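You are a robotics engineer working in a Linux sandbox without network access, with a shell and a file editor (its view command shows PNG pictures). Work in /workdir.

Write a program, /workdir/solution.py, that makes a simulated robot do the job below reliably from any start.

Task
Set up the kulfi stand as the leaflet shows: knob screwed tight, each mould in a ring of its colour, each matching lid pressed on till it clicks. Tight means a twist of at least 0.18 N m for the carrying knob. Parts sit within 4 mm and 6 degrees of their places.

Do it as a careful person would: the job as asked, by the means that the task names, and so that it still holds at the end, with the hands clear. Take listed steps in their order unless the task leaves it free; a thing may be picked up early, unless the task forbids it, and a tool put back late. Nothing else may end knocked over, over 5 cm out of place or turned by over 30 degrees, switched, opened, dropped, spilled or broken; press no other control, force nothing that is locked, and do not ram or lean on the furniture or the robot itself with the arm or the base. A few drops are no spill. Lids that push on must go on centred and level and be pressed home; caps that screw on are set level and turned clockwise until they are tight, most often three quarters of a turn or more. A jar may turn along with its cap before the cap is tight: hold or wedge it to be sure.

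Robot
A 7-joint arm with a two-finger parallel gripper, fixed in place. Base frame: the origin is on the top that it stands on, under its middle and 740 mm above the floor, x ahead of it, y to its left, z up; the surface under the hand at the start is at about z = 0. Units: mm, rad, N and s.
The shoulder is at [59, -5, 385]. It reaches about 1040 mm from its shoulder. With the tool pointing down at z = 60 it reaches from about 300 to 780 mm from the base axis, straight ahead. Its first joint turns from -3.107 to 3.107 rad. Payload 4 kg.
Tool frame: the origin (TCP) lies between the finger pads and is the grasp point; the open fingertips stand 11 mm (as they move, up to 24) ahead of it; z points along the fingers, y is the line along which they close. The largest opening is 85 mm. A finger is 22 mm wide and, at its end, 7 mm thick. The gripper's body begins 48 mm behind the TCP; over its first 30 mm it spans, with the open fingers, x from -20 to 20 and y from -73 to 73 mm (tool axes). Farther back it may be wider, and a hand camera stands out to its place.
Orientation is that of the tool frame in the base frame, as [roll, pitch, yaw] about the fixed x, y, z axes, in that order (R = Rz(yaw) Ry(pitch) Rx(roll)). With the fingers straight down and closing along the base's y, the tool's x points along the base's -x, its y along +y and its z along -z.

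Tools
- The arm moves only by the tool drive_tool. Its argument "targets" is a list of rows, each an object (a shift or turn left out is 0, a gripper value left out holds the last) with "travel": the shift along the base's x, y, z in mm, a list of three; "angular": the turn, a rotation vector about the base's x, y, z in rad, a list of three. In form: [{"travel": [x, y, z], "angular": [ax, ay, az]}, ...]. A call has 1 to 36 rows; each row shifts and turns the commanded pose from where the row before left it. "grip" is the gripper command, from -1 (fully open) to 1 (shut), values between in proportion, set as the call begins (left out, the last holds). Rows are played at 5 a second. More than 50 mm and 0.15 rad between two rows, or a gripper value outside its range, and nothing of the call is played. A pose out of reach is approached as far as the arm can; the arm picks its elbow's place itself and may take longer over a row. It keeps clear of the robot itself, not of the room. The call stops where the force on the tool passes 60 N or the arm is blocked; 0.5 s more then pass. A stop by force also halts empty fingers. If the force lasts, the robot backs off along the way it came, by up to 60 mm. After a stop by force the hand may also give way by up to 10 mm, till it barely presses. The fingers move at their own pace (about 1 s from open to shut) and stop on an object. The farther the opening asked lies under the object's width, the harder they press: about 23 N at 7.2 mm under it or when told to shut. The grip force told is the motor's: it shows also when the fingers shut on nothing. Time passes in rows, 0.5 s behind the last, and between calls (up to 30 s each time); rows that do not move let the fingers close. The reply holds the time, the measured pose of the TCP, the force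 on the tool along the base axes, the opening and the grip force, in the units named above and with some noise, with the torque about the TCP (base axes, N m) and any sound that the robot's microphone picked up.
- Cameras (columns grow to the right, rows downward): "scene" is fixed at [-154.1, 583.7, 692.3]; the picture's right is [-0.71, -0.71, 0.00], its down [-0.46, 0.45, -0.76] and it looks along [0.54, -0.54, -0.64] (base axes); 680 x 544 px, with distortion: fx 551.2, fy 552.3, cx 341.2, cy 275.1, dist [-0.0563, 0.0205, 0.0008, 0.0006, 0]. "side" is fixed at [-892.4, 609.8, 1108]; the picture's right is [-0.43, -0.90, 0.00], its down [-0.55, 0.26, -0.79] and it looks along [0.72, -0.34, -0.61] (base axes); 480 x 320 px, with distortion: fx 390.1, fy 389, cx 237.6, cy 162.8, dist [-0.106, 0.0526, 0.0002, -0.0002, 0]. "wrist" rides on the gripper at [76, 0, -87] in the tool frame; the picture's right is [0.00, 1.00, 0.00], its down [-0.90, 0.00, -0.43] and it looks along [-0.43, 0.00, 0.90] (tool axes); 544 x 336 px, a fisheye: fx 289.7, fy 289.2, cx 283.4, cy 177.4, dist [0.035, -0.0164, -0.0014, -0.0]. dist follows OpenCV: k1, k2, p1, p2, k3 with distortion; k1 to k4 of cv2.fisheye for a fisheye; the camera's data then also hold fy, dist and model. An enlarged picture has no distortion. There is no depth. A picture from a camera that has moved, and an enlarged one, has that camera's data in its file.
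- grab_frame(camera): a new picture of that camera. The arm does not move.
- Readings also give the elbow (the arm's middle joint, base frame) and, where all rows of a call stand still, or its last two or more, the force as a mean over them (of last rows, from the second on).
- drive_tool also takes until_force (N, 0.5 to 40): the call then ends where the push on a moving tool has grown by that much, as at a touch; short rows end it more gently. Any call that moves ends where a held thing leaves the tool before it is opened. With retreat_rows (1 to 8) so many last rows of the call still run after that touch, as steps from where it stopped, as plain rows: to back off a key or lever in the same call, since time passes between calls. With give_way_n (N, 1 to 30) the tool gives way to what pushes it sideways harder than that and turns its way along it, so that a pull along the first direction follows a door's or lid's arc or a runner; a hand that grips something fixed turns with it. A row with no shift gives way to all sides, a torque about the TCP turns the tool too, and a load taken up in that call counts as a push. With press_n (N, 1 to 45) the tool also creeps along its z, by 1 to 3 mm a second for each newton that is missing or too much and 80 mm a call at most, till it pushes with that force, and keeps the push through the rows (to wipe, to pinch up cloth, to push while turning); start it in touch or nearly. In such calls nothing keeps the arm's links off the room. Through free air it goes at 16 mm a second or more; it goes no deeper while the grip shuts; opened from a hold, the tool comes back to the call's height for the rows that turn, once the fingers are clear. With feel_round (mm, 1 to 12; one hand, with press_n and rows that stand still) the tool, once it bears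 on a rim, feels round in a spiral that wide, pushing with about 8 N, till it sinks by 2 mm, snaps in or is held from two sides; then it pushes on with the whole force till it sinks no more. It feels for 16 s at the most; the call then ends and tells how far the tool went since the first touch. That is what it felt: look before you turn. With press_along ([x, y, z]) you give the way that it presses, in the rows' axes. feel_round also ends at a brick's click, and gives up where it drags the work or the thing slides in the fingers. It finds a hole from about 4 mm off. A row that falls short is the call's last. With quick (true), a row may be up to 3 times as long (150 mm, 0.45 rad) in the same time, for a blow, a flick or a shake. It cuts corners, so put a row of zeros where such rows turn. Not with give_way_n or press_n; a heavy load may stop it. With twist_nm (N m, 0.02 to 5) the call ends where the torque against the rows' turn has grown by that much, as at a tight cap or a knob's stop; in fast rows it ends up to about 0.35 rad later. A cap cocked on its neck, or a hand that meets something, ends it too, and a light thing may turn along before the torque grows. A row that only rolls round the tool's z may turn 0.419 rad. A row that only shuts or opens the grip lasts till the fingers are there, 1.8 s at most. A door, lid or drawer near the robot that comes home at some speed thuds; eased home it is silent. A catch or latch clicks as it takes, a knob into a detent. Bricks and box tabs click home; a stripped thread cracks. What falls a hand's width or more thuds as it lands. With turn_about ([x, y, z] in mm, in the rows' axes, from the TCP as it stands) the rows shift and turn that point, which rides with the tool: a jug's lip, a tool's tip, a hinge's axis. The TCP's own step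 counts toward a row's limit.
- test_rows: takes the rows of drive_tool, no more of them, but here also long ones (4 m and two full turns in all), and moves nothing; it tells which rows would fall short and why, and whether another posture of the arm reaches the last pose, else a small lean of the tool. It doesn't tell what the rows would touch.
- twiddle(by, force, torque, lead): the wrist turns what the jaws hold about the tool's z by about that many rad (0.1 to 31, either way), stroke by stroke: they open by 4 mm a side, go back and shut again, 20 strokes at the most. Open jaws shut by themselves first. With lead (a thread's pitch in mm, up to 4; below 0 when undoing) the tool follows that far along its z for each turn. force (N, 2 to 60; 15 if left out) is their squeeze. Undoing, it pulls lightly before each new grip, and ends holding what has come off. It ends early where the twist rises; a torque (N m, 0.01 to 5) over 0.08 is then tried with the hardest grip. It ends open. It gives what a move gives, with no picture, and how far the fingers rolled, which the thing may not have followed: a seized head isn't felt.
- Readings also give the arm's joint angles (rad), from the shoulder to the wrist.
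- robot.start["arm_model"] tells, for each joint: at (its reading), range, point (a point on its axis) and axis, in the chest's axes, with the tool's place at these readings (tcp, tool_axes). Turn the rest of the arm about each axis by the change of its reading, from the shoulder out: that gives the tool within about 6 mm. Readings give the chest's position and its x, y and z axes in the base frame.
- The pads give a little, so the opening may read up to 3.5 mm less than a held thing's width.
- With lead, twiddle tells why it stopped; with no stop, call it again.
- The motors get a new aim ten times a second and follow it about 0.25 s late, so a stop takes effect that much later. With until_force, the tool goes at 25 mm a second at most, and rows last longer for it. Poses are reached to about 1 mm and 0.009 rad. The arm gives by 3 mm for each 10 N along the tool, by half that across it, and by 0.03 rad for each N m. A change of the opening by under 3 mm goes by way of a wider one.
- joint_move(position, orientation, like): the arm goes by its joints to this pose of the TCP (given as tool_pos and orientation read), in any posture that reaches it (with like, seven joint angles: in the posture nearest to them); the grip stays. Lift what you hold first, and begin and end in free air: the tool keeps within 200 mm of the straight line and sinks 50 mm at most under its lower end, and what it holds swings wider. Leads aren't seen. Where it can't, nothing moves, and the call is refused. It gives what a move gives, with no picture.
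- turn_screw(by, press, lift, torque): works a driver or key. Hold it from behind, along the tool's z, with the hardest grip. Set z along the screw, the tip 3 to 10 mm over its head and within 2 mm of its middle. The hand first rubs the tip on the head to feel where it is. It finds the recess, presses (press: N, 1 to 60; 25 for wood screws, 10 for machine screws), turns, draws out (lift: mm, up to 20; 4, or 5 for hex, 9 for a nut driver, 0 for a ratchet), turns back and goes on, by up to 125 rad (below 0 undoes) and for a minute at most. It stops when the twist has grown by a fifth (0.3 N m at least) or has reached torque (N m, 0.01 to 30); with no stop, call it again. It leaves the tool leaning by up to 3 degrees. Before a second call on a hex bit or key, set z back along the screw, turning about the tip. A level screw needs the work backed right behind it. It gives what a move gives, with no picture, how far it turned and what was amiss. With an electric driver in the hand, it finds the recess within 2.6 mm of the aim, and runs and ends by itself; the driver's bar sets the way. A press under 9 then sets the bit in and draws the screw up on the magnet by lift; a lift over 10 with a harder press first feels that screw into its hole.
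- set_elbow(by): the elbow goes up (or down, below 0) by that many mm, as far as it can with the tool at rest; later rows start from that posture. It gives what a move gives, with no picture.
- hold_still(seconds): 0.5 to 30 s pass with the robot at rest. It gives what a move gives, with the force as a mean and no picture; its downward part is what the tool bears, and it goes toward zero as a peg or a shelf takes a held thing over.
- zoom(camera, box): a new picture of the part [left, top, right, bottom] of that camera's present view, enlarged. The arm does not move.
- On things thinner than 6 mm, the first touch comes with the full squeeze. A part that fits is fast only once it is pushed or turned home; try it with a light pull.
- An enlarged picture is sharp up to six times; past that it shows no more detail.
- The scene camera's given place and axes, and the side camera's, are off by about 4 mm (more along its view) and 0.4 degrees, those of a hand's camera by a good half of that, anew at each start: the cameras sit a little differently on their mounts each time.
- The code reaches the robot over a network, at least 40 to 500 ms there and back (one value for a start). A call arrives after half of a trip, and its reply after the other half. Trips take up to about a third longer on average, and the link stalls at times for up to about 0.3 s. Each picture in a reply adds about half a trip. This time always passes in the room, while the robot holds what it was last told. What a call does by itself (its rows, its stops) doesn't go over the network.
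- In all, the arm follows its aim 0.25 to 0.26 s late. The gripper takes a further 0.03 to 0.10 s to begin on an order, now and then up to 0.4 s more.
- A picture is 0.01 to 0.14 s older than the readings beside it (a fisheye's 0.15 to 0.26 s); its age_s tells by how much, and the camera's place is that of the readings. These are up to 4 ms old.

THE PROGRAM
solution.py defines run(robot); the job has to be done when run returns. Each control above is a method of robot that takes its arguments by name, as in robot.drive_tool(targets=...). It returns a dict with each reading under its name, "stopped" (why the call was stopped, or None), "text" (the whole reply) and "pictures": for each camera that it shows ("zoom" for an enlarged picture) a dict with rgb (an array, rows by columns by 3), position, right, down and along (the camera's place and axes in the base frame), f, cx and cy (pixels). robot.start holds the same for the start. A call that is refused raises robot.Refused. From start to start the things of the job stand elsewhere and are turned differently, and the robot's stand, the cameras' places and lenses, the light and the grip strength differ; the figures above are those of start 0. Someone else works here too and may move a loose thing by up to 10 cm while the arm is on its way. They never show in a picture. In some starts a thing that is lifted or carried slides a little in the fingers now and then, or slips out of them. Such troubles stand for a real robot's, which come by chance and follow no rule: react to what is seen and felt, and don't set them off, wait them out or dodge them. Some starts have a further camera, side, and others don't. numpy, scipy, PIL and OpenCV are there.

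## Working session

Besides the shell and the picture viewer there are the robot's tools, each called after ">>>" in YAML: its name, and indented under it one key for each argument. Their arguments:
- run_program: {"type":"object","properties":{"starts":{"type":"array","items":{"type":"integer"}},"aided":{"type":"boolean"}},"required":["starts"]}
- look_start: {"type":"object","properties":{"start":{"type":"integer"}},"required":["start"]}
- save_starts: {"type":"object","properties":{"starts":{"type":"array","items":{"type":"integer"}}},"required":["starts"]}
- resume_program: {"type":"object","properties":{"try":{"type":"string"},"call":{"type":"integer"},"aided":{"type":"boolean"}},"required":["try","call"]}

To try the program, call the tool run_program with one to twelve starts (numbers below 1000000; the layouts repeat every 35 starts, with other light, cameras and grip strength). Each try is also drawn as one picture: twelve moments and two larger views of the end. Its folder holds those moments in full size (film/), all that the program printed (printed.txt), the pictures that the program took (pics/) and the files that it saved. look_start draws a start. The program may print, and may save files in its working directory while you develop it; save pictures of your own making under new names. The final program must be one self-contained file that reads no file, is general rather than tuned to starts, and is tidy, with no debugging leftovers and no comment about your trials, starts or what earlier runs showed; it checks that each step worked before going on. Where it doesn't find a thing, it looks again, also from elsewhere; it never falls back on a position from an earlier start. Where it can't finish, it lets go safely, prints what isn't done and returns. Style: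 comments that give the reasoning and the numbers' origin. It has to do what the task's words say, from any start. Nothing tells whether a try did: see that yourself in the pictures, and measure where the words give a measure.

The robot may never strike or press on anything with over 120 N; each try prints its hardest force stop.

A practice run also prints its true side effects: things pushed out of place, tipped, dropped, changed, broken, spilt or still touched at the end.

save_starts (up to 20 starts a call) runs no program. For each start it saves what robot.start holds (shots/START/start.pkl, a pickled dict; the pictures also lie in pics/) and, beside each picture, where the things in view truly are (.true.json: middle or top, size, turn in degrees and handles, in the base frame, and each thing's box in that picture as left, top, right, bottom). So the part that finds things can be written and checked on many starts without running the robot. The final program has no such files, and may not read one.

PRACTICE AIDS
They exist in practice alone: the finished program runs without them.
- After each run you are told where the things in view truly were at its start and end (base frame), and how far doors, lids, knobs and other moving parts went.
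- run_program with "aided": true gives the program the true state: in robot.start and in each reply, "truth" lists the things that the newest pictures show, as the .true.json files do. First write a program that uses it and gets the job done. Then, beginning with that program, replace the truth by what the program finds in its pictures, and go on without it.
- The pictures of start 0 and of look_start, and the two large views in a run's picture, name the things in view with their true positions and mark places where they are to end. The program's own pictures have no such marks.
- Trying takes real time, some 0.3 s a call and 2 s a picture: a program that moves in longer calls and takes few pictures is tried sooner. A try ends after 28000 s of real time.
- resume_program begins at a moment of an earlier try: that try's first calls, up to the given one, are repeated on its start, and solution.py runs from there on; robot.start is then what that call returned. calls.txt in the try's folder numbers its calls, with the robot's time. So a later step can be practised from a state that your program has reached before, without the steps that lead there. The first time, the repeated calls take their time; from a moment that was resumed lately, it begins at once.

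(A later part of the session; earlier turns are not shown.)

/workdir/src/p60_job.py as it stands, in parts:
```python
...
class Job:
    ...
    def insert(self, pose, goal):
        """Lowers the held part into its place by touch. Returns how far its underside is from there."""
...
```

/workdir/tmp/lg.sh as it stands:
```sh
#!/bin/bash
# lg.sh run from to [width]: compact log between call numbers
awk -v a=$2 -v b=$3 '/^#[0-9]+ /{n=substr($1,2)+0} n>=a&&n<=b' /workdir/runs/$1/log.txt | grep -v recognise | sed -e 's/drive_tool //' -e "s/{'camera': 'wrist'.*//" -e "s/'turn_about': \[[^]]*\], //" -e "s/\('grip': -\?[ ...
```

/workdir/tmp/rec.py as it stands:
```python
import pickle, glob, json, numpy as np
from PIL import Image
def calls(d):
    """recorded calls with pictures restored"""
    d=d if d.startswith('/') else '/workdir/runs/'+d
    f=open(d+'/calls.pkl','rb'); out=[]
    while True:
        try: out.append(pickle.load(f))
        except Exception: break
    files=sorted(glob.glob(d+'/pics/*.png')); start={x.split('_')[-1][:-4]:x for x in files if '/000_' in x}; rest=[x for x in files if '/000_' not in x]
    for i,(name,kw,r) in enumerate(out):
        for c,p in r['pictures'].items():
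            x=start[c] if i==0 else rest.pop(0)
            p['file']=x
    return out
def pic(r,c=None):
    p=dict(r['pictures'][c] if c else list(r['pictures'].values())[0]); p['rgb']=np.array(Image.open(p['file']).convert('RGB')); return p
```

```bash
cd /workdir; echo A; tmp/lg.sh 020_start13 333 343 | grep -v seen; grep -E "^#34[0-3]" runs/020_start13/log.txt | grep -o "q \[[^]]*\]"; echo E; tmp/lg.sh 020_start3 42 49; echo F; grep -E "^#(7[0-9]|80) " runs/020_start8/log.txt | sed -e 's/{.*} t/ t/' -e 's/F \[[^]]*\]//'| cut -c1-260; echo C; sed -n '1,200p' runs/020_start22/log.txt | grep -E "recognise yellow lid|^found" | head
```

```text
A
#333 {n: 13, d: [422.4, -17.2, -40.4]} t 556.4 [714.6, -44.3, 126.0] F [0.1, 0.1, -0.5] Mz -0.02 w 64.5  
#334 grab_frame 
#335 {n: 5, d: [2.4, 2.3, -84.1]} t 558.4 [719.8, -40.3, 41.4] F [-0.3, -0.1, -0.1] Mz 0.01 w 64.5  
#336 {n: 1, d: [-2.0, -1.2, 0.3]} t 559.3 [718.1, -42.1, 41.9] F [-0.1, 0.3, 0.4] Mz 0.0 w 64.5  
#337 {until_force: 6, n: 1, d: [-1.1, 0.1, -15.0]} t 560.6 [718.9, -43.2, 30.8] F [0.0, -0.7, -0.4] Mz 0.0 w 64.5  {the wrist leant on something, up to 10 N: }
#338 {grip: 1.0, n: 1, } t 562.4 [717.9, -42.7, 30.8] F [-0.1, -0.6, 4.8] Mz 0.01 w 45.0  {the wrist leant on something, up to 9 N: }
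#339 {n: 3, d: [0.0, 0.0, 18.0]} t 563.7 [716.1, -41.4, 44.3] F [-0.3, 0.2, 0.3] Mz -0.02 w 45.0  
place green lid [400.27 -42.03  77.  ] merit 15.0 [399.27 -34.61 107.79   1.71  -0.48]
#340 {n: 11, d: [-313.4, -18.0, 132.5]} t 566.7 [403.2, -60.4, 176.3] F [0.4, 0.2, -0.7] Mz 0.02 w 44.6  
#341 zoom 
   held green lid moved [ 0.49 -0.18 -0.23] axis [-0.03 -0.    0.01] 0.78 err [-0.1, 1.6, -0.0]
   stand [346.08 -67.96   0.  ] -35.5 0.49 truth [1.1, 1.0, -0.5, -0.5]
#342 grab_frame 
   stand [345.72 -67.99   0.  ] -35.1 0.48 truth [0.7, 1.0, -0.5, -0.1]
   fitted green mould [0.1  0.36 0.  ] [0.01 0.01] 0.60 err [0.4, 0.4, -0.0]
#343 {n: 7, d: [-1.8, 26.2, -55.7]} t 578.1 [412.0, 1.8, 156.5] F [0.2, 2.4, 1.2] Mz 0.02 w 44.6 stopped in row 6: the force on the tool passed its limit at 70 N (the readings are from after the stop)
TROUBLE stopped in row 6: the force on the tool passed its limit at 70 N (the readings are from after the stop)
q [-0.1  0.6 -0.4  2.2  1.1  0.8  0.5]
q [-0.1  0.6 -0.5  2.2  1.1  0.7  0.4]
E
#42 zoom 
   stand [ 331.23 -115.37    0.  ] 18.4 0.97 truth [-0.8, -0.4, -0.5, -0.6]
   fitted white spacer [0.03 0.2  0.06] [-0. -0.] 0.94 err [-0.8, -0.2, 0.1]
   done white spacer clicked False truth ([-0.8, -0.2, 0.1], {centre: [332.0, -115.0, 25.0], yaw: 163.0, tilt: 0, foot_top_z: [7.0, 43.0]})
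#43 {grip: -0.03, n: 1, } t 73.5 [332.2, -115.6, 162.5] F [-0.7, -0.1, 0.2] Mz 0.0 w 44.3  
pick rack [346.44 186.85   0.  ] merit 27.4 [346.44 186.85  35.01  -0.47   0.  ]
#44 {n: 10, d: [14.2, 302.5, -37.5]} t 76.1 [345.9, 186.7, 126.2] F [0.4, -0.1, -0.8] Mz -0.01 w 44.3  
#45 grab_frame 
   seen rack [346.73 186.86   0.  ] shift 0.3 err [-0.3, -0.1, 0.0, -0.5]
#46 {n: 5, d: [0.8, 0.2, -66.1]} t 78.1 [346.1, 186.4, 59.9] F [-0.4, 0.2, -0.4] Mz 0.0 w 44.3  
#47 {until_force: 6, n: 1, d: [0.6, 0.5, -24.9]} t 79.7 [347.6, 186.6, 34.6] F [-0.2, 0.5, 0.1] Mz -0.01 w 44.3  
#48 {grip: 1.0, n: 1, } t 81.1 [347.3, 186.6, 34.5] F [-0.5, -0.4, 0.0] Mz -0.02 w 0.0  
#49 {grip: -0.03, n: 1, } t 82.4 [347.3, 186.6, 34.5] F [0.1, -0.4, 0.1] Mz 0.04 w 43.6  
TROUBLE the rack is not between the fingers
F
#70 drive_tool  t 111.2 [422.9, 124.3, 61.4]  Mz -0.01 w 48.4 q [-0.   0.9 -0.5  2.1 -2.1 -0.4 -0.1]  
#71 drive_tool  t 112.7 [422.6, 124.4, 61.3]  Mz 0.02 w 29.7 q [-0.   0.9 -0.5  2.1 -2.1 -0.4 -0.1]  
#72 drive_tool  t 114.0 [422.3, 124.2, 79.7]  Mz 0.03 w 29.7 q [-0.1  0.9 -0.6  2.1 -2.2 -0.5 -0.1]  
#73 drive_tool  t 116.7 [394.8, -49.4, 165.8]  Mz 0.02 w 29.7 q [-0.7  0.7 -0.8  2.2 -2.3 -0.7  0.5]  
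#74 zoom {'camera': 'wrist', 'box': [151, 11, 407, 291]} 
#75 drive_tool  t 118.4 [396.3, -49.2, 151.0]  Mz 0.02 w 29.7 q [-0.7  0.7 -0.8  2.2 -2.3 -0.6  0.5]  
#76 drive_tool  t 119.2 [395.8, -50.4, 150.9]  Mz -0.01 w 29.7 q [-0.7  0.7 -0.8  2.2 -2.3 -0.6  0.5]  
#77 drive_tool  t 120.6 [396.0, -49.9, 141.7]  Mz 0.01 w 29.7 q [-0.7  0.7 -0.7  2.2 -2.2 -0.6  0.4] stopped in row 1: the force on the tool changed by as much as was asked; the commanded pose now lies on the row's line, as far along as the tool got 
#78 drive_tool  t 121.7 [396.0, -49.8, 141.6]  Mz 0.01 w 38.4 q [-0.7  0.7 -0.7  2.2 -2.2 -0.6  0.4]  
#79 drive_tool  t 122.9 [396.0, -49.9, 141.7]  Mz 0.01 w 38.4 q [-0.7  0.7 -0.7  2.2 -2.2 -0.6  0.4]  
#80 drive_tool  t 127.2 [395.1, -48.4, 140.8]  Mz 0.0 w 38.4 q [-0.8  1.8 -2.   2.2 -1.6 -2.1  3.1]  {'out of reach, approached as far as the arm can': 'row 10 (row 10: joint 6, 7 at its end (1 is at the shoulder); short by 1.0 mm and 0.087 rad)'}
C
     recognise yellow lid [ 551.95 -312.91    0.  ] 0.60 [-0.27  0.1  -1.11] 3
     recognise yellow lid [159.14 569.3    0.  ] 0.51 [-0.47  0.24 -0.17] 1
found 19 15 [(np.float64(-45.0), np.int64(792)), (np.float64(45.0), np.int64(740)), (np.float64(135.0), 520)]
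```

```bash
cd /workdir && grep -E "^#(3[0-9]|4[0-9]|5[0-9]|6[0-9]) .* q " runs/020_start8/log.txt | sed -e 's/ [a-z_]* {.*} t [0-9.]*//' -e 's/F \[[^]]*\].* q / q /'| cut -c1-75 | awk 'NR%2==1'; python3 - <<'E'
import sys,glob; sys.path.insert(0,'tmp')
from rec import calls
import numpy as np
np.set_printoptions(precision=2,suppress=True,linewidth=200)
for d in sorted(glob.glob('runs/020_*'))+['runs/017_start2']:
    Q=np.array([c[2]['joint angles'] for c in calls('/workdir/'+d) if 'joint angles' in c[2]])[2:]
    print(d,Q.min(0),Q.max(0))
C=calls('020_start13')
print(C[0][2]['arm_model'])
for n in (337,343): print(C[n][1]); print(C[n][2]['text'][:700].replace('\n',' | '))
print(C[340][2]['orientation'])
E
grep -E "^leaflet|^found" runs/020_start13/log.txt; grep -E "^pick" runs/020_start13/log.txt | tail -1
```

```text
#31 [372.7, 205.7, 66.3]  q [ 1.   0.8  0.5  2.1 -1.   0.5 -1.4]  
#33 [372.9, 205.4, 42.3]  q [ 0.9  0.9  0.4  2.1 -1.1  0.4 -1.3]  
#35 [396.2, -49.5, 145.7]  q [ 0.3  0.6  0.7  2.2 -0.8  0.5 -0.8]  
#38 [396.0, -49.6, 132.3]  q [ 0.3  0.6  0.6  2.2 -0.8  0.5 -0.7]  
#40 [396.7, -50.1, 133.4]  q [ 0.3  0.6  0.6  2.2 -0.8  0.5 -0.7]  
#42 [396.2, -50.9, 132.3]  q [ 0.3  0.6  0.6  2.2 -0.8  0.5 -0.7]  
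#44 [395.5, -50.1, 49.2]  q [ 0.   0.8  0.3  2.2 -1.1  0.2 -0.4]  
#47 [396.1, -49.9, 162.0]  q [ 0.4  0.6  0.7  2.2 -0.7  0.6 -0.8]  
#50 [233.8, 119.8, 60.8]  q [ 0.5  0.8 -0.2  2.5 -1.1 -0.2 -1.6]  
#52 [234.2, 119.2, 34.3]  q [ 0.4  0.9 -0.3  2.5 -1.  -0.3 -1.7]  
#54 [394.8, -49.6, 138.3]  q [-0.5  0.7 -0.6  2.1 -2.3 -0.7  0.2]  
#57 [397.3, -48.4, 124.6]  q [-0.4  0.7 -0.6  2.1 -2.3 -0.7  0.2]  
#59 [396.5, -47.6, 124.4]  q [-0.4  0.7 -0.6  2.1 -2.3 -0.6  0.2]  
#61 [396.7, -48.0, 124.1]  q [-0.4  0.7 -0.6  2.1 -2.3 -0.6  0.2]  
#63 [396.5, -48.1, 77.4]  q [-0.4  0.8 -0.5  2.1 -2.1 -0.5  0. ]  
#66 [396.8, -48.2, 162.6]  q [-0.5  0.6 -0.7  2.1 -2.4 -0.8  0.3]  
#69 [423.1, 124.0, 86.4]  q [-0.1  0.8 -0.6  2.1 -2.2 -0.5 -0.1]  
runs/020_start0 [-0.78  0.23 -0.88  0.7  -1.18 -0.35 -2.79] [1.8  1.31 1.35 2.49 0.94 1.36 2.27]
runs/020_start10 [-0.09  0.26 -1.02  1.7  -0.21  0.09 -1.68] [1.68 0.98 0.64 2.46 1.81 1.18 2.  ]
runs/020_start13 [-1.38  0.27 -0.96  0.65 -0.74 -0.23 -1.55] [0.77 1.39 0.75 2.5  1.18 1.38 2.18]
runs/020_start16 [-0.81  0.26 -0.74  0.75 -0.76 -0.24 -1.9 ] [1.03 1.25 0.74 2.46 1.15 1.31 1.99]
runs/020_start22 [-1.02  0.28 -1.44  0.55 -0.94 -0.16 -3.05] [1.13 1.52 1.04 2.26 1.38 1.33 2.16]
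runs/020_start3 [-0.82  0.28 -1.25  0.96 -0.83 -0.02 -1.72] [0.87 1.24 0.94 2.35 0.58 1.23 1.75]
runs/020_start32 [-1.39  0.27 -1.09  0.64 -0.8  -0.28 -1.81] [1.1  1.41 1.57 2.51 1.39 1.38 2.86]
runs/020_start8 [-0.84  0.27 -2.01  1.78 -2.38 -2.05 -1.68] [1.19 1.79 0.86 2.53 0.21 1.09 3.06]
runs/017_start2 [-1.42  0.27 -1.13  0.59 -1.03 -0.06 -2.05] [0.93 1.3  1.02 2.47 1.04 1.2  1.97]
{'at': [0.0192, 0.59568, -0.66811, 1.40604, 0.3728, 1.26763, 2.42793], 'range': [[-3.05433, 3.05433], [-2.19911, 2.19911], [-3.05433, 3.05433], [0.03491, 2.53073], [-3.05433, 3.05433], [-2.04204, 2.04204], [-3.05433, 3.05433]], 'point': [[60.0, 0.0, -128.3], [60.1, -5.4, 0.0], [178.2, -9.5, 174.2], [292.9, -2.3, 350.6], [439.8, 132.9, 290.5], [516.1, 199.3, 258.9], [516.0, 199.4, 91.4]], 'axis': [[0.0, 0.0, 1.0], [-0.0191, 0.9998, 0.0], [-0.5609, -0.0107, -0.8278], [-0.5278, 0.775, 0.3476], [-0.7212, -0.6251, 0.2986], [-0.6549, 0.7557, 0.0], [0.0, 0.0, 1.0]], 'slides': [False, False, False, False, False, False, False], 'tcp': [516.0, 199.4, -50.6], 'tool_axes': [[-1.0, -0.0004, 0.0], [-0.0004, 1.0, 0.0], [0.0, 0.0, -1.0]]}
{'targets': [{'travel': [-1.1096682958293513, 0.05391158886612146, -15.008548760883379], 'angular': [0.0, 0.0, 0.0]}], 'until_force': 6}
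time: 560.6 | tool_pos: [718.9, -43.2, 30.8] | orientation: [3.128, 0.478, 1.48] | force: [0.0, -0.7, -0.4] | wrist_torque: [-0.04, 0.01, 0.0] | opening: 64.5 | finger_force: 0.2 | joint angles: [0.028, 1.384, -0.367, 0.784, 0.887, 1.257, 0.96] | elbow: [473.2, 8.0, 463.9] | joints allow a turn about the tool's z of: [4.538, -2.094] | the wrist leant on something, up to 10 N | chest position: [-0.1, -0.2, 384.9] | chest axes: [[1.0, 0.0, 0.0002], [0.0, 1.0, 0.0001], [-0.0002, -0.0001, 1.0]]
{'targets': [{'travel': [-0.8792829905721078, 13.116102959586442, 0.0], 'angular': [-0.016581292226826874, -0.005544047907019648, -0.0002934120380772224]}, {'travel': [-0.879282990572051, 13.116102959586442, 0.0], 'angular': [-0.01702273540639823, -0.00238261883057555, -0.00032080288398425886]}, {'travel': [0.0, 0.0, -13.927000600630521], 'angular': [0.0, 0.0, 0.0]}, {'travel': [0.0, 0.0, -27.85400120126107], 'angular': [0.0, 0.0, 0.0]}, {'travel': [0.0, 0.0, -13.927000600630521], 'angular': [0.0, 0.0, 0.0]}, {'travel': [0.0, 0.0, 0.0], 'angular': [0.0, 0.0, 0.0]}, {'travel': [0.0, 0.0, 0.0], 'angular': [0.0, 0.0, 0.0]}]}
time: 578.1 | tool_pos: [412.0, 1.8, 156.5] | orientation: [3.06, 0.311, 1.689] | force: [0.2, 2.4, 1.2] | wrist_torque: [-0.19, -0.04, 0.02] | opening: 44.6 | finger_force: 24.0 | joint angles: [-0.056, 0.602, -0.454, 2.225, 1.089, 0.656, 0.396] | elbow: [294.9, -17.0, 733.1] | joints allow a turn about the tool's z of: [5.76, -2.793] | chest position: [0.0, -0.1, 384.9] | chest axes: [[1.0, 0.0001, 0.0], [-0.0001, 1.0, 0.0], [0.0, 0.0, 1.0]] | stops so far: 1, the hardest at 70 N | stopped in row 6: the force on the tool passed its limit at 70 N (the readings are from after the stop); the commanded pose is now the measured one
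[-3.138, 0.48, 1.712]
leaflet [  76 -360    0] -134.90909797811162 1.6457579309412345 stand [346.64 -64.8    0.  ]
found 16 15 [(np.float64(135.0), 520), (np.float64(-135.0), 520), (np.float64(-45.0), np.int64(684))]
pick green lid [716.87 -52.43   0.  ] merit 18.0 [717.51 -44.39  26.89   1.49  -0.48]
```

View /workdir/runs/020_start13/film.png

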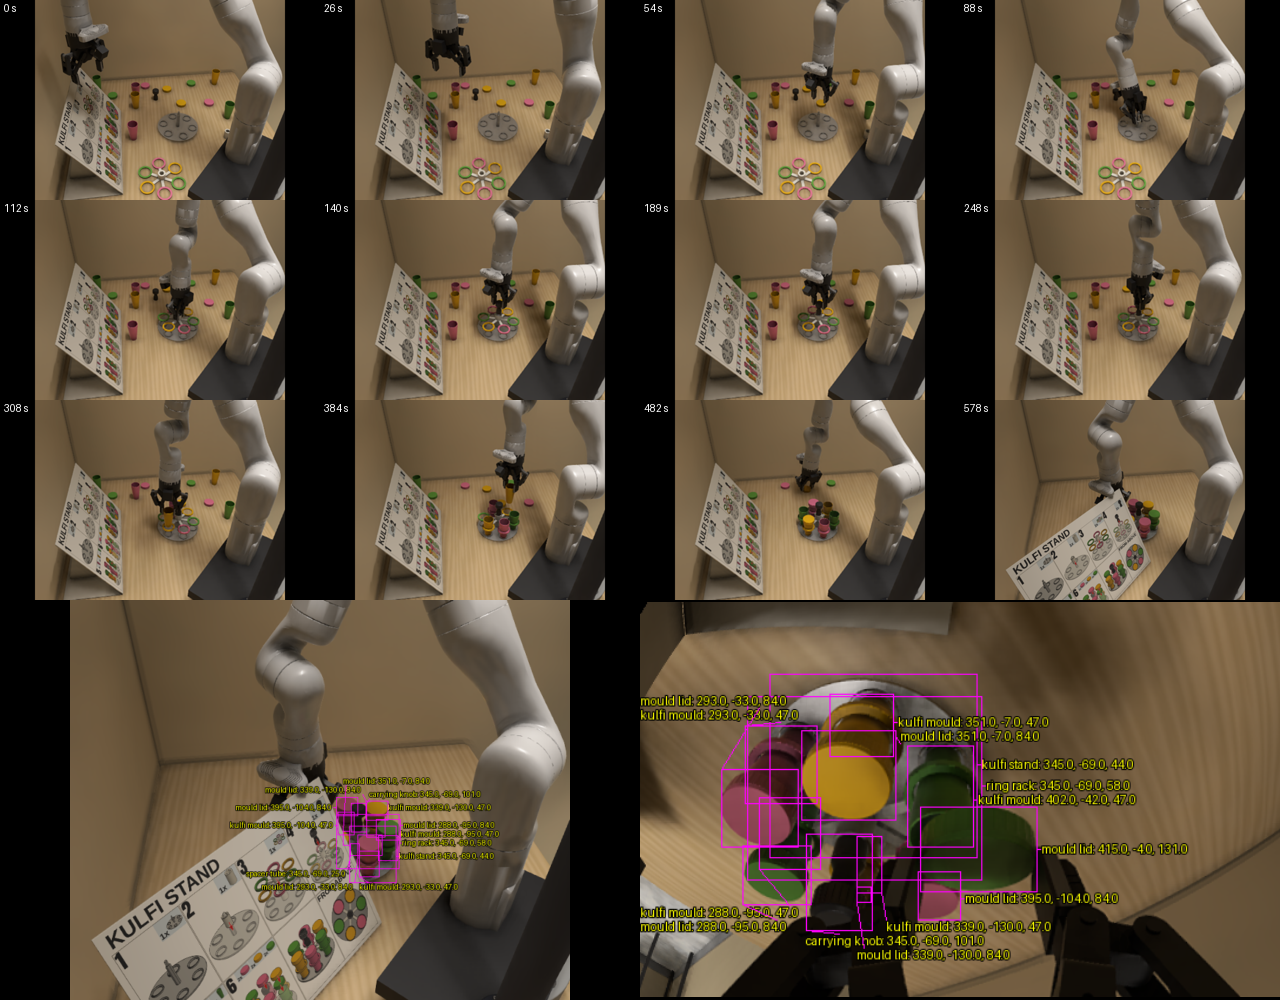

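```bash
cd /workdir; ls; wc -l src/*.py; cat src/p00_head.py src/p10_arm.py
```

```text
__pycache__
build.sh
pics
runs
shots
solution.py
src
start0
tmp
   49 src/p00_head.py
  146 src/p10_arm.py
  122 src/p20_things.py
  150 src/p30_view.py
  204 src/p40_find.py
  141 src/p50_bench.py
  491 src/p60_job.py
 1303 total
"""Sets up the kulfi stand: spacer, ring rack, knob, six moulds, six lids, in the leaflet's order.

Everything is found with the hand's camera, by pulling edge models of the parts onto the pictures.
Each part is looked at just before it is gripped, again in the hand just before it is put in,
and once more when it has been let go. Units: mm, rad, N; base frame unless said otherwise.
"""
from dataclasses import dataclass, field, replace

import cv2
import numpy as np
from scipy.spatial.transform import Rotation

UP = np.array([0.0, 0.0, 1.0])
SIXTH = np.pi / 3


class Trouble(Exception):
    """A step did not work."""


def rot(vector):
    return cv2.Rodrigues(np.asarray(vector, float))[0]


def norm(vectors):
    return np.linalg.norm(vectors, axis=-1)


def unit(vectors):
    return vectors / (norm(vectors)[..., None] + 1e-12)


def level(bearing):
    """Level unit vectors with these bearings."""
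    return np.stack([np.cos(bearing), np.sin(bearing), np.zeros_like(bearing, float)], -1)


def bearing(vectors):
    return np.arctan2(vectors[..., 1], vectors[..., 0])


def wrap(angle, period=2 * np.pi):
    return (angle + period / 2) % period - period / 2


def raised(pose, by):
    """The pose or point, `by` mm higher."""
    return pose + by * np.eye(np.shape(pose)[-1])[2]


# ---------------------------------------------------------------- the arm
# A pose is [x, y, z, heading, tilt]: the TCP, the bearing of the hand's camera from it, and the
# turn about the fingers' closing line, which always stays level (above 0 the camera rises).

SHOULDER = np.array([60.0, 0.0, 385.0])            # on the first joint's axis
UPPER_ARM, FOREARM, WRIST = 421.0, 314.5, 309.5    # between the joints of the arm's model
CAMERA = np.array([76.0, 0.0, -87.0])              # in the tool frame, with right, down and along
CAMERA_AXES = np.array([[0, 1, 0], [-0.903, 0, -0.43], [-0.43, 0, 0.903]])
OPEN = 85.0


def tool_axes(poses):
    """The tool's x, y and z, as rows."""
    out, tilt = level(poses[..., 3]), poses[..., 4, None]
    return np.stack([out * np.cos(tilt) + UP * np.sin(tilt), np.cross(out, UP),
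                     out * np.sin(tilt) - UP * np.cos(tilt)], -2)


def fingertip(opening):
    """How far the fingertips stand ahead of the TCP: they swing on links of 57.5 mm."""
    return np.sqrt(57.5 ** 2 - (opening / 2 - 5.5) ** 2) - 33


def finger(opening):
    """Sections through a finger from tip to palm, each as its four corners in the tool frame.
    The tip is 22 by 7 mm; the rest was measured in pictures of the hand."""
    tip, y = fingertip(opening), opening / 2
    sections = [(tip, y, y + 7, 11), (tip - 6, y, y + 13, 11), (tip - 30, y, y + 18, 11),
                (tip - 42, y, y + 32, 20), (-65, 0, 62 + 0.16 * opening, 20), (-90, 0, 60, 20)]
    return np.array([[(-x, inner, z), (-x, outer, z), (x, outer, z), (x, inner, z)]
                     for z, inner, outer, x in sections])


def posture(poses):
    """The arm with its elbow up: elbow, wrist, and how far (rad) its joints are from their ends."""
    axes = tool_axes(poses)
    wrist = poses[..., :3] - WRIST * axes[..., 2, :]
    span, way = norm(wrist - SHOULDER), unit(wrist - SHOULDER)
    side = unit(np.cross(UP, way))
    bend = np.arccos(np.clip((span ** 2 - UPPER_ARM ** 2 - FOREARM ** 2) / (2 * UPPER_ARM * FOREARM), -1, 1))
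    rise = np.arctan2(FOREARM * np.sin(bend), UPPER_ARM + FOREARM * np.cos(bend))[..., None]
    elbow = SHOULDER + UPPER_ARM * (way * np.cos(rise) + np.cross(way, side) * np.sin(rise))
    spin = poses[..., 3] - bearing(wrist - SHOULDER)
    # The elbow ends at 2.53 and is slow when nearly straight; the last joint ends at 3.05, but
    # drifts by some tenths as the elbow swings.
    return elbow, wrist, np.min([4 * (2.52 - bend), bend - 0.4, 2.75 - np.abs(spin)], axis=0)


class Arm:
    """Moves start from the measured pose, so a call that ends early cannot mislead the next."""

    def __init__(self, robot):
        self.robot, self.state = robot, robot.start
        self.asked = OPEN    # the opening last asked for
        self.sounds = ""

    @property
    def tcp(self):
        return np.array(self.state["tool_pos"], float)

    @property
    def axes(self):
        return Rotation.from_euler("xyz", self.state["orientation"]).as_matrix().T

    @property
    def pose(self):
        _, y, z = self.axes
        heading = np.arctan2(y[0], -y[1])
        near = bearing(self.tcp - SHOULDER) + sum(self.state["joint angles"][4::2])
        return np.array([*self.tcp, near + wrap(heading - near), np.arctan2(z @ level(heading), -z[2])])

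    def drive(self, rows, **options):
        """Plays rows of [shift, turn]. Returns why it stopped, or None."""
        self.state = self.robot.drive_tool(
            targets=[{"travel": row[:3], "angular": row[3:]} for row in np.array(rows, float).tolist()],
            **options)
        self.sounds += str(self.state.get("heard", ""))
        if any(key.startswith("out of reach") for key in self.state):
            raise Trouble("a pose was out of reach")
        return self.state["stopped"]

    def rows(self, path):
        """Rows along straight legs; a leg begins and ends at half pace to keep its corners."""
        poses = [self.pose]
        for goal in path:
            start = poses[-1]
            change = goal - start
            count = max(norm(change[:3]) / 46, norm(change[3:]) / 0.135)    # a row: 50 mm, 0.15 rad
            pace = np.ones(1) if count < 0.5 else np.r_[0.5, np.ones(int(np.ceil(count - 1))), 0.5]
            poses += list(start + change * (np.cumsum(pace) / pace.sum())[:, None])
        poses = np.array(poses)
        axes = tool_axes(poses)
        axes[0] = self.axes
        turns = Rotation.from_matrix(axes[1:].transpose(0, 2, 1) @ axes[:-1]).as_rotvec()
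        return np.hstack([np.diff(poses[:, :3], axis=0), turns])

    def follow(self, path, **options):
        """Goes through free air; any stop is trouble. It ends with two still rows, since a picture
        is up to 0.26 s older than the camera's place that comes with it."""
        rows = np.vstack([self.rows(path), np.zeros((2, 6))])
        for part in np.array_split(rows, -(-len(rows) // 36)):
            if self.drive(part, **options):
                raise Trouble(self.state["stopped"])

    def shift(self, by, step=25, **options):
        count = max(1, int(np.ceil(norm(by) / step)))
        return self.drive([np.r_[by / count, 0, 0, 0]] * count, **options)

    def roll(self, by):
        """Turns the upright tool about its own axis, for which a row may be 0.419 rad."""
        count = int(abs(by) / 0.35) + 1
        if self.drive([np.r_[0, 0, 0, -self.axes[2] * by / count]] * count):
            raise Trouble(self.state["stopped"])

    def settle(self, pose, point=np.zeros(3), within=0.5):
        """Takes out the 1 to 3 mm that the joints' friction leaves, at a point in the tool frame."""
        goal = pose[:3] + point @ tool_axes(pose)
        for _ in range(5):
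            error = goal - self.tcp - point @ self.axes
            if norm(error * [1, 1, 0.4]) < within:
                return
            if self.shift(0.7 * error):
                raise Trouble(self.state["stopped"])

    def grip(self, opening):
        self.asked = opening
        self.drive([np.zeros(6)], grip=float(np.clip(1 - 2 * opening / OPEN, -1, 1)))

    def raise_elbow(self):
        """The elbow swings aside as the hand turns; the checks for reach and room assume it up."""
        if self.state["elbow"][2] < posture(self.pose)[0][2] - 60 or abs(self.state["joint angles"][2]) > 1.1:
            self.state = self.robot.set_elbow(by=300)

    def unwind(self):
        """Takes the plain posture, elbow up and no joint twisted, if the arm is in another. The hand
        may swing by 200 mm meanwhile, so it first draws in and rises clear of everything."""
        if self.state["joint angles"][1] > 0.1 and abs(self.state["joint angles"][2]) < 1.1:
            return
        pose = self.pose
        ahead = bearing(pose[:3] - SHOULDER)
        goal = np.r_[SHOULDER + 400 * level(ahead) - 20 * UP, ahead + np.clip(pose[3] - ahead, -2, 2), 0]
        self.follow([raised(pose, max(300 - pose[2], 0)), goal])
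        self.state = self.robot.joint_move(position=self.state["tool_pos"], orientation=self.state["orientation"],
                                           like=[ahead, 0.3, 0, 1.7, 0, 1.1, wrap(goal[3] - ahead)])
```

```bash
cd /workdir; cat src/p20_things.py src/p30_view.py
```

```text
# ---------------------------------------------------------------- the kit
# Sizes were measured in close pictures. A thing's own frame has its origin in the middle of its
# underside and z along its axis.

def circle(z, radius, middle=0.0):
    """Edge points about 3 mm apart, each with its tangent."""
    out = level(np.linspace(0, 2 * np.pi, int(np.clip(2 * radius, 24, 120)), endpoint=False))
    return np.stack([middle + radius * out + z * UP, np.cross(UP, out)], 1)


RINGS = 62 * level(SIXTH * np.arange(6))    # the rack's rings, and the stand's seats under them


def rings(z, *radii):
    return [circle(z, radius, middle) for middle in RINGS for radius in radii]


COLOURS = ("pink", "yellow", "green")


@dataclass(frozen=True, eq=False)
class Kind:
    name: str
    count: int
    outline: tuple        # (z, radius) up the round body
    face: list            # the level edges that show from above, all at one height
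    edges: list           # further edges, which have others close beside them
    radius: float         # of the room that it takes
    colours: tuple = ("",)
    grip_z: float = 0     # the height at which the pads hold it,
    width: float = 0      # its width there,
    depth: float = 0      # and how far the fingertips reach beyond
    seat: float = 0       # the height of its underside when it is put on the stand,
    entry: float = 0      # and where it can first touch on the way there

    @property
    def height(self):
        return self.outline[-1][0]


STAND = Kind("stand", 1, ((7, 6.5), (72, 6.5), (74, 4), (87, 3.5)),
             [circle(7, 84.5)], rings(11, 15.9) + [circle(87, 3.1)], 85)
SPACER = Kind("spacer", 1, ((0, 12), (36, 12)), [circle(36, 11.75), circle(36, 8.2)], [circle(0, 11.5)], 12,
              ("white",), grip_z=28, width=24, depth=10, seat=7, entry=87)
RACK = Kind("rack", 1, ((6, 13), (30, 13)), rings(6, 24.8, 19.2), [circle(30, 12.7)], 87,
            grip_z=20, width=26, depth=9, seat=43, entry=87)
KNOB = Kind("knob", 1, ((0, 11), (14, 11), (22, 8), (34, 8), (41, 15), (53, 15), (57, 12)),
            [circle(53, 14.85)], [circle(57, 11.55), circle(41, 15), circle(0, 10.8)], 15,
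            ("black",), grip_z=47, width=30, depth=10, seat=80, entry=87)
MOULD = Kind("mould", 6, ((0, 13), (80, 20)), [circle(80, 18.6), circle(80, 19.85)], [circle(0, 13)], 20,
             COLOURS, grip_z=77, width=40, depth=15, seat=7, entry=49)
LID = Kind("lid", 6, ((0, 23), (12, 23), (13, 22)), [circle(12.7, 22.25)], [circle(0, 22.9)], 23,
           COLOURS, grip_z=7, width=46, depth=4.3, seat=77, entry=87)
PARTS = (SPACER, RACK, KNOB, MOULD, LID)    # in the leaflet's order


@dataclass(eq=False)
class Thing:
    kind: Kind
    at: np.ndarray
    axes: np.ndarray = field(default_factory=lambda: np.eye(3))    # its x, y and z, as rows
    colour: str = ""

    def __str__(self):
        return f"{self.colour} {self.kind.name}".strip()

    def world(self, points):
        return self.at + points @ self.axes

    def own(self, points):
        return (points - self.at) @ self.axes.T

    @property
    def middle(self):
        return self.world(UP * self.kind.height / 2)

    @property
    def turn(self):
        return bearing(self.axes[0])

    def moved(self, shift, turn=(0, 0, 0), about=None):
        """A copy, turned (by default about its origin) and shifted."""
        about, matrix = self.at if about is None else about, rot(turn).T
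        return replace(self, at=about + shift + (self.at - about) @ matrix, axes=self.axes @ matrix)

    def edges(self, eye, fine=True):
        """Edge points and tangents in its own frame: the circles, and the flanks as seen from `eye`."""
        eye, found = self.own(eye), self.kind.face + (self.kind.edges if fine else [])
        for (z0, r0), (z1, r1) in zip(self.kind.outline, self.kind.outline[1:]):
            # A line of sight grazes a cone where its normal is square to that line.
            cosine = (r0 + (r1 - r0) * (eye[2] - z0) / (z1 - z0)) / (norm(eye[:2]) + 1e-6)
            if z1 - z0 > 10 and abs(cosine) < 0.95:
                for side in (-1, 1):
                    out = level(bearing(eye) + side * np.arccos(cosine))
                    low, high = r0 * out + z0 * UP, r1 * out + z1 * UP
                    points = np.linspace(low, high, int((z1 - z0) / 4) + 2)[1:-1]
                    found = found + [np.stack([points, 0 * points + unit(high - low)], 1)]
        return np.concatenate(found).transpose(1, 0, 2)

    def hides(self, points, eye):
        """Which points lie behind its body, taken a little smaller so as not to hide its own edges."""
        z, radius = np.transpose(self.kind.outline)
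        points, half = self.own(points), UP * self.kind.height / 2
        sight = unit(self.own(eye) - points)
        along = ((half - points) * sight).sum(1)[:, None] + np.linspace(-1, 1, 24) * np.hypot(half[2], radius.max())
        probes = points[:, None] + sight[:, None] * along[..., None]
        room = np.interp(probes[..., 2], np.clip(z, z[0] + 1, z[-1] - 1), radius - 0.7, 0, 0)
        return ((norm(probes[..., :2]) < room) & (along > 0)).any(1)

    def distance(self, points):
        """From its surface; a stand or a rack counts as a disc round its body."""
        points = self.own(points)
        z, r = points[..., 2], norm(points[..., :2])

        def cylinder(radius, height):
            side, end = r - radius, np.abs(z - height / 2) - height / 2
            return np.hypot(np.maximum(side, 0), np.maximum(end, 0)) + np.minimum(np.maximum(side, end), 0)

        body = cylinder(np.interp(z, *np.transpose(self.kind.outline)), self.kind.height)
        return np.minimum(body, cylinder(self.kind.radius, 8)) if self.kind in (STAND, RACK) else body


# ---------------------------------------------------------------- pictures

EDGE = 0.008    # the least slope, in log colour per pixel, that stands out from the wood's grain


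class View:
    """A picture with its camera model. `mount` corrects the camera's given place: a shift and a
    turn, both in the camera's own axes. `hand` is (TCP, tool axes, opening) for the hand's camera."""

    def __init__(self, picture, mount=np.zeros(6), hand=None):
        self.given = (np.array(picture["position"], float),
                      np.array([picture[k] for k in ("right", "down", "along")], float))
        self.f = np.array([picture["f"], picture.get("fy", picture["f"])])
        self.c = np.array([picture["cx"], picture["cy"]])
        self.model, self.dist, self.hand = picture.get("model"), picture.get("dist"), hand
        self.remount(mount)
        # Logarithms make an edge as strong in shade as in light; the offset tames dark grain.
        # Brightness counts half, since shadows and grain change little else.
        log = cv2.GaussianBlur(np.log(picture["rgb"].astype(np.float32) + 14), (0, 0), 0.6)
        self.image = log - log.mean(-1, keepdims=True) / 2
        self.size = np.array(log.shape[1::-1])
        self.clear = np.ones(log.shape[:2], np.uint8)
        if hand:
            for side in (1, -1):
                sections = hand[0] + finger(hand[2]) * [1.1, side, 1] @ hand[1]
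                for pair in zip(sections[:-1], sections[1:]):
                    hull = cv2.convexHull(self.project(np.concatenate(pair)).astype(np.int32))
                    cv2.fillConvexPoly(self.clear, hull, 0)
        self.clear = cv2.erode(self.clear, np.ones((7, 7), np.uint8), borderValue=0)

    def remount(self, mount):
        position, axes = self.given
        self.eye = position + mount[:3] @ axes
        self.axes = rot(mount[3:]).T @ axes

    def project(self, points):
        x, y, z = np.moveaxis((points - self.eye) @ self.axes.T, -1, 0)
        if self.model == "fisheye":
            r = np.hypot(x, y) + 1e-9
            angle = np.minimum(np.arctan2(r, z), 1.5)
            gain = angle * np.polyval([*self.dist[::-1], 1], angle ** 2) / r
        else:
            gain = 1 / np.maximum(z, 1e-3)    # an enlarged picture has no distortion
        return np.clip(np.stack([x * gain, y * gain], -1) * self.f + self.c, -1e4, 1e4)

    def sample(self, pixels, image=None):
        grid = pixels.astype(np.float32)
        out = cv2.remap(self.image if image is None else image, grid if grid.ndim == 3 else grid[None],
                        None, cv2.INTER_LINEAR)
        return out if grid.ndim == 3 else out[0]

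    def sees(self, points, things=()):
        """Which points are in the picture, and behind neither the fingers nor these things."""
        seen = self.sample(self.project(points), self.clear) > 0
        for thing in things:
            aside = norm(np.cross(unit(points - self.eye), thing.middle - self.eye))
            near = seen & (aside < 50)
            if near.any():
                seen[near] = ~thing.hides(points[near], self.eye)
        return seen

    def match(self, points, tangents, reach):
        """Looks for an edge up to `reach` mm across each model point. Returns the pixels found,
        the normals, the edges' slopes and the pixels per mm."""
        pixels = self.project(points)
        along = unit(self.project(points + 0.2 * tangents) - pixels)
        normal = np.stack([-along[:, 1], along[:, 0]], -1)
        scale = self.f[0] / norm(points - self.eye)
        span = np.maximum(reach * scale, 1.5)
        n = int(np.clip(np.ceil(span.max() * 1.5), 4, 40))
        steps = np.linspace(-1, 1, 2 * n + 1)
        line = pixels[:, None] + normal[:, None] * (span[:, None] * steps)[..., None]
        # Colour difference across the edge, averaged over three places along it.
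        slope = sum(self.sample(line + (0.75 * normal + s * along)[:, None])
                    - self.sample(line + (s * along - 0.75 * normal)[:, None]) for s in (-1.2, 0, 1.2))
        slope = np.sqrt((slope ** 2).mean(-1)) / 4.5
        peak = np.zeros_like(slope)
        peak[:, 1:-1] = (slope[:, 1:-1] >= slope[:, :-2]) & (slope[:, 1:-1] > slope[:, 2:])
        # The square root and the bell let a near, weaker edge win over a far, stronger one.
        best = np.clip((peak * np.sqrt(slope) * np.exp(-steps ** 2)).argmax(1), 1, 2 * n - 1)
        row = np.arange(len(points))
        a, b, c = (slope[row, best + k] for k in (-1, 0, 1))
        between = np.clip((a - c) / np.minimum(2 * (a - 2 * b + c), -1e-9), -0.5, 0.5)
        found = pixels + normal * (span * (best + between - n) / n)[:, None]
        return found, normal, b * peak[row, best], scale


def fit(views, build, prior, reaches, others=(), remount=False):
    """Pulls the edges of the things `build(values)` onto the pictures' edges, from values of 0.

    `prior` is how large each value is expected to be, `reaches` how far (mm) to look for edges,
    from coarse to fine; `others` may hide edges. With `remount` the last six values are the camera's mount.
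    Returns the values and the share of the edge points in sight that lie on an edge."""
    prior = np.array(prior, float)
    values, share = np.zeros(len(prior)), 0.0

    def misfits(values, matches):
        things, out = build(values), []
        for view, points, keep, found, normal, scale in matches:
            if remount:
                view.remount(values[-6:])
            points = np.concatenate([thing.world(own) for thing, own in zip(things, points)])[keep]
            out.append(((view.project(points) - found) * normal).sum(1) / scale)
        return np.concatenate(out)

    rounds = [reach for reach in reaches for _ in range(4)]
    while rounds:
        reach = rounds.pop(0)
        things, matches, slopes = build(values), [], []
        for view in views:
            if remount:
                view.remount(values[-6:])
            own, tangents = zip(*(thing.edges(view.eye, fine=reach < 2.5) for thing in things))
            points = np.concatenate([thing.world(p) for thing, p in zip(things, own)])
            tangents = np.concatenate([t @ thing.axes for thing, t in zip(things, tangents)])
            keep = view.sees(points, [*things, *others])
            if keep.sum() >= 12:
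                found, normal, slope, scale = view.match(points[keep], tangents[keep], reach)
                matches.append((view, own, keep, found, normal, scale))
                slopes.append(slope)
        if not matches:
            return values, 0.0
        slope = np.concatenate(slopes)
        # An edge is placed to about half a pixel, and the models hold to about a quarter mm.
        noise = np.hypot(0.5 / np.concatenate([match[-1] for match in matches]), 0.25)
        misfit = misfits(values, matches)
        jacobian = np.stack([(misfits(values + 1e-3 * step, matches) - misfit) / 1e-3
                             for step in np.diag(prior)], 1)
        move = np.zeros(len(values))
        for _ in range(4):
            left = (misfit + jacobian @ move) / np.hypot(noise, 0.3 * reach)
            weight = np.clip(slope / EDGE - 0.5, 0, 1) / (1 + left ** 2) ** 2
            weighted = jacobian.T * (weight / noise ** 2 / 4)    # neighbours share their errors
            move = -np.linalg.solve(weighted @ jacobian + np.eye(len(values)),
                                    weighted @ misfit + values / prior)
        values = values + move * prior
        if np.abs(jacobian @ move).mean() < 0.04 * reach:    # settled: on to the next reach
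            rounds = [r for r in rounds if r < reach]
        share = np.mean((slope > EDGE) & (np.abs(misfit + jacobian @ move) < 1.5 * noise))
    return values, share


def fit_standing(views, thing, reaches, others=()):
    """Fits where a thing stands and how it is turned."""
    def build(v):
        return [thing.moved([v[0], v[1], 0], v[2] * UP)]
    values, share = fit(views, build, [2 * reaches[0], 2 * reaches[0], 0.1], reaches, others)
    return build(values)[0], share
```

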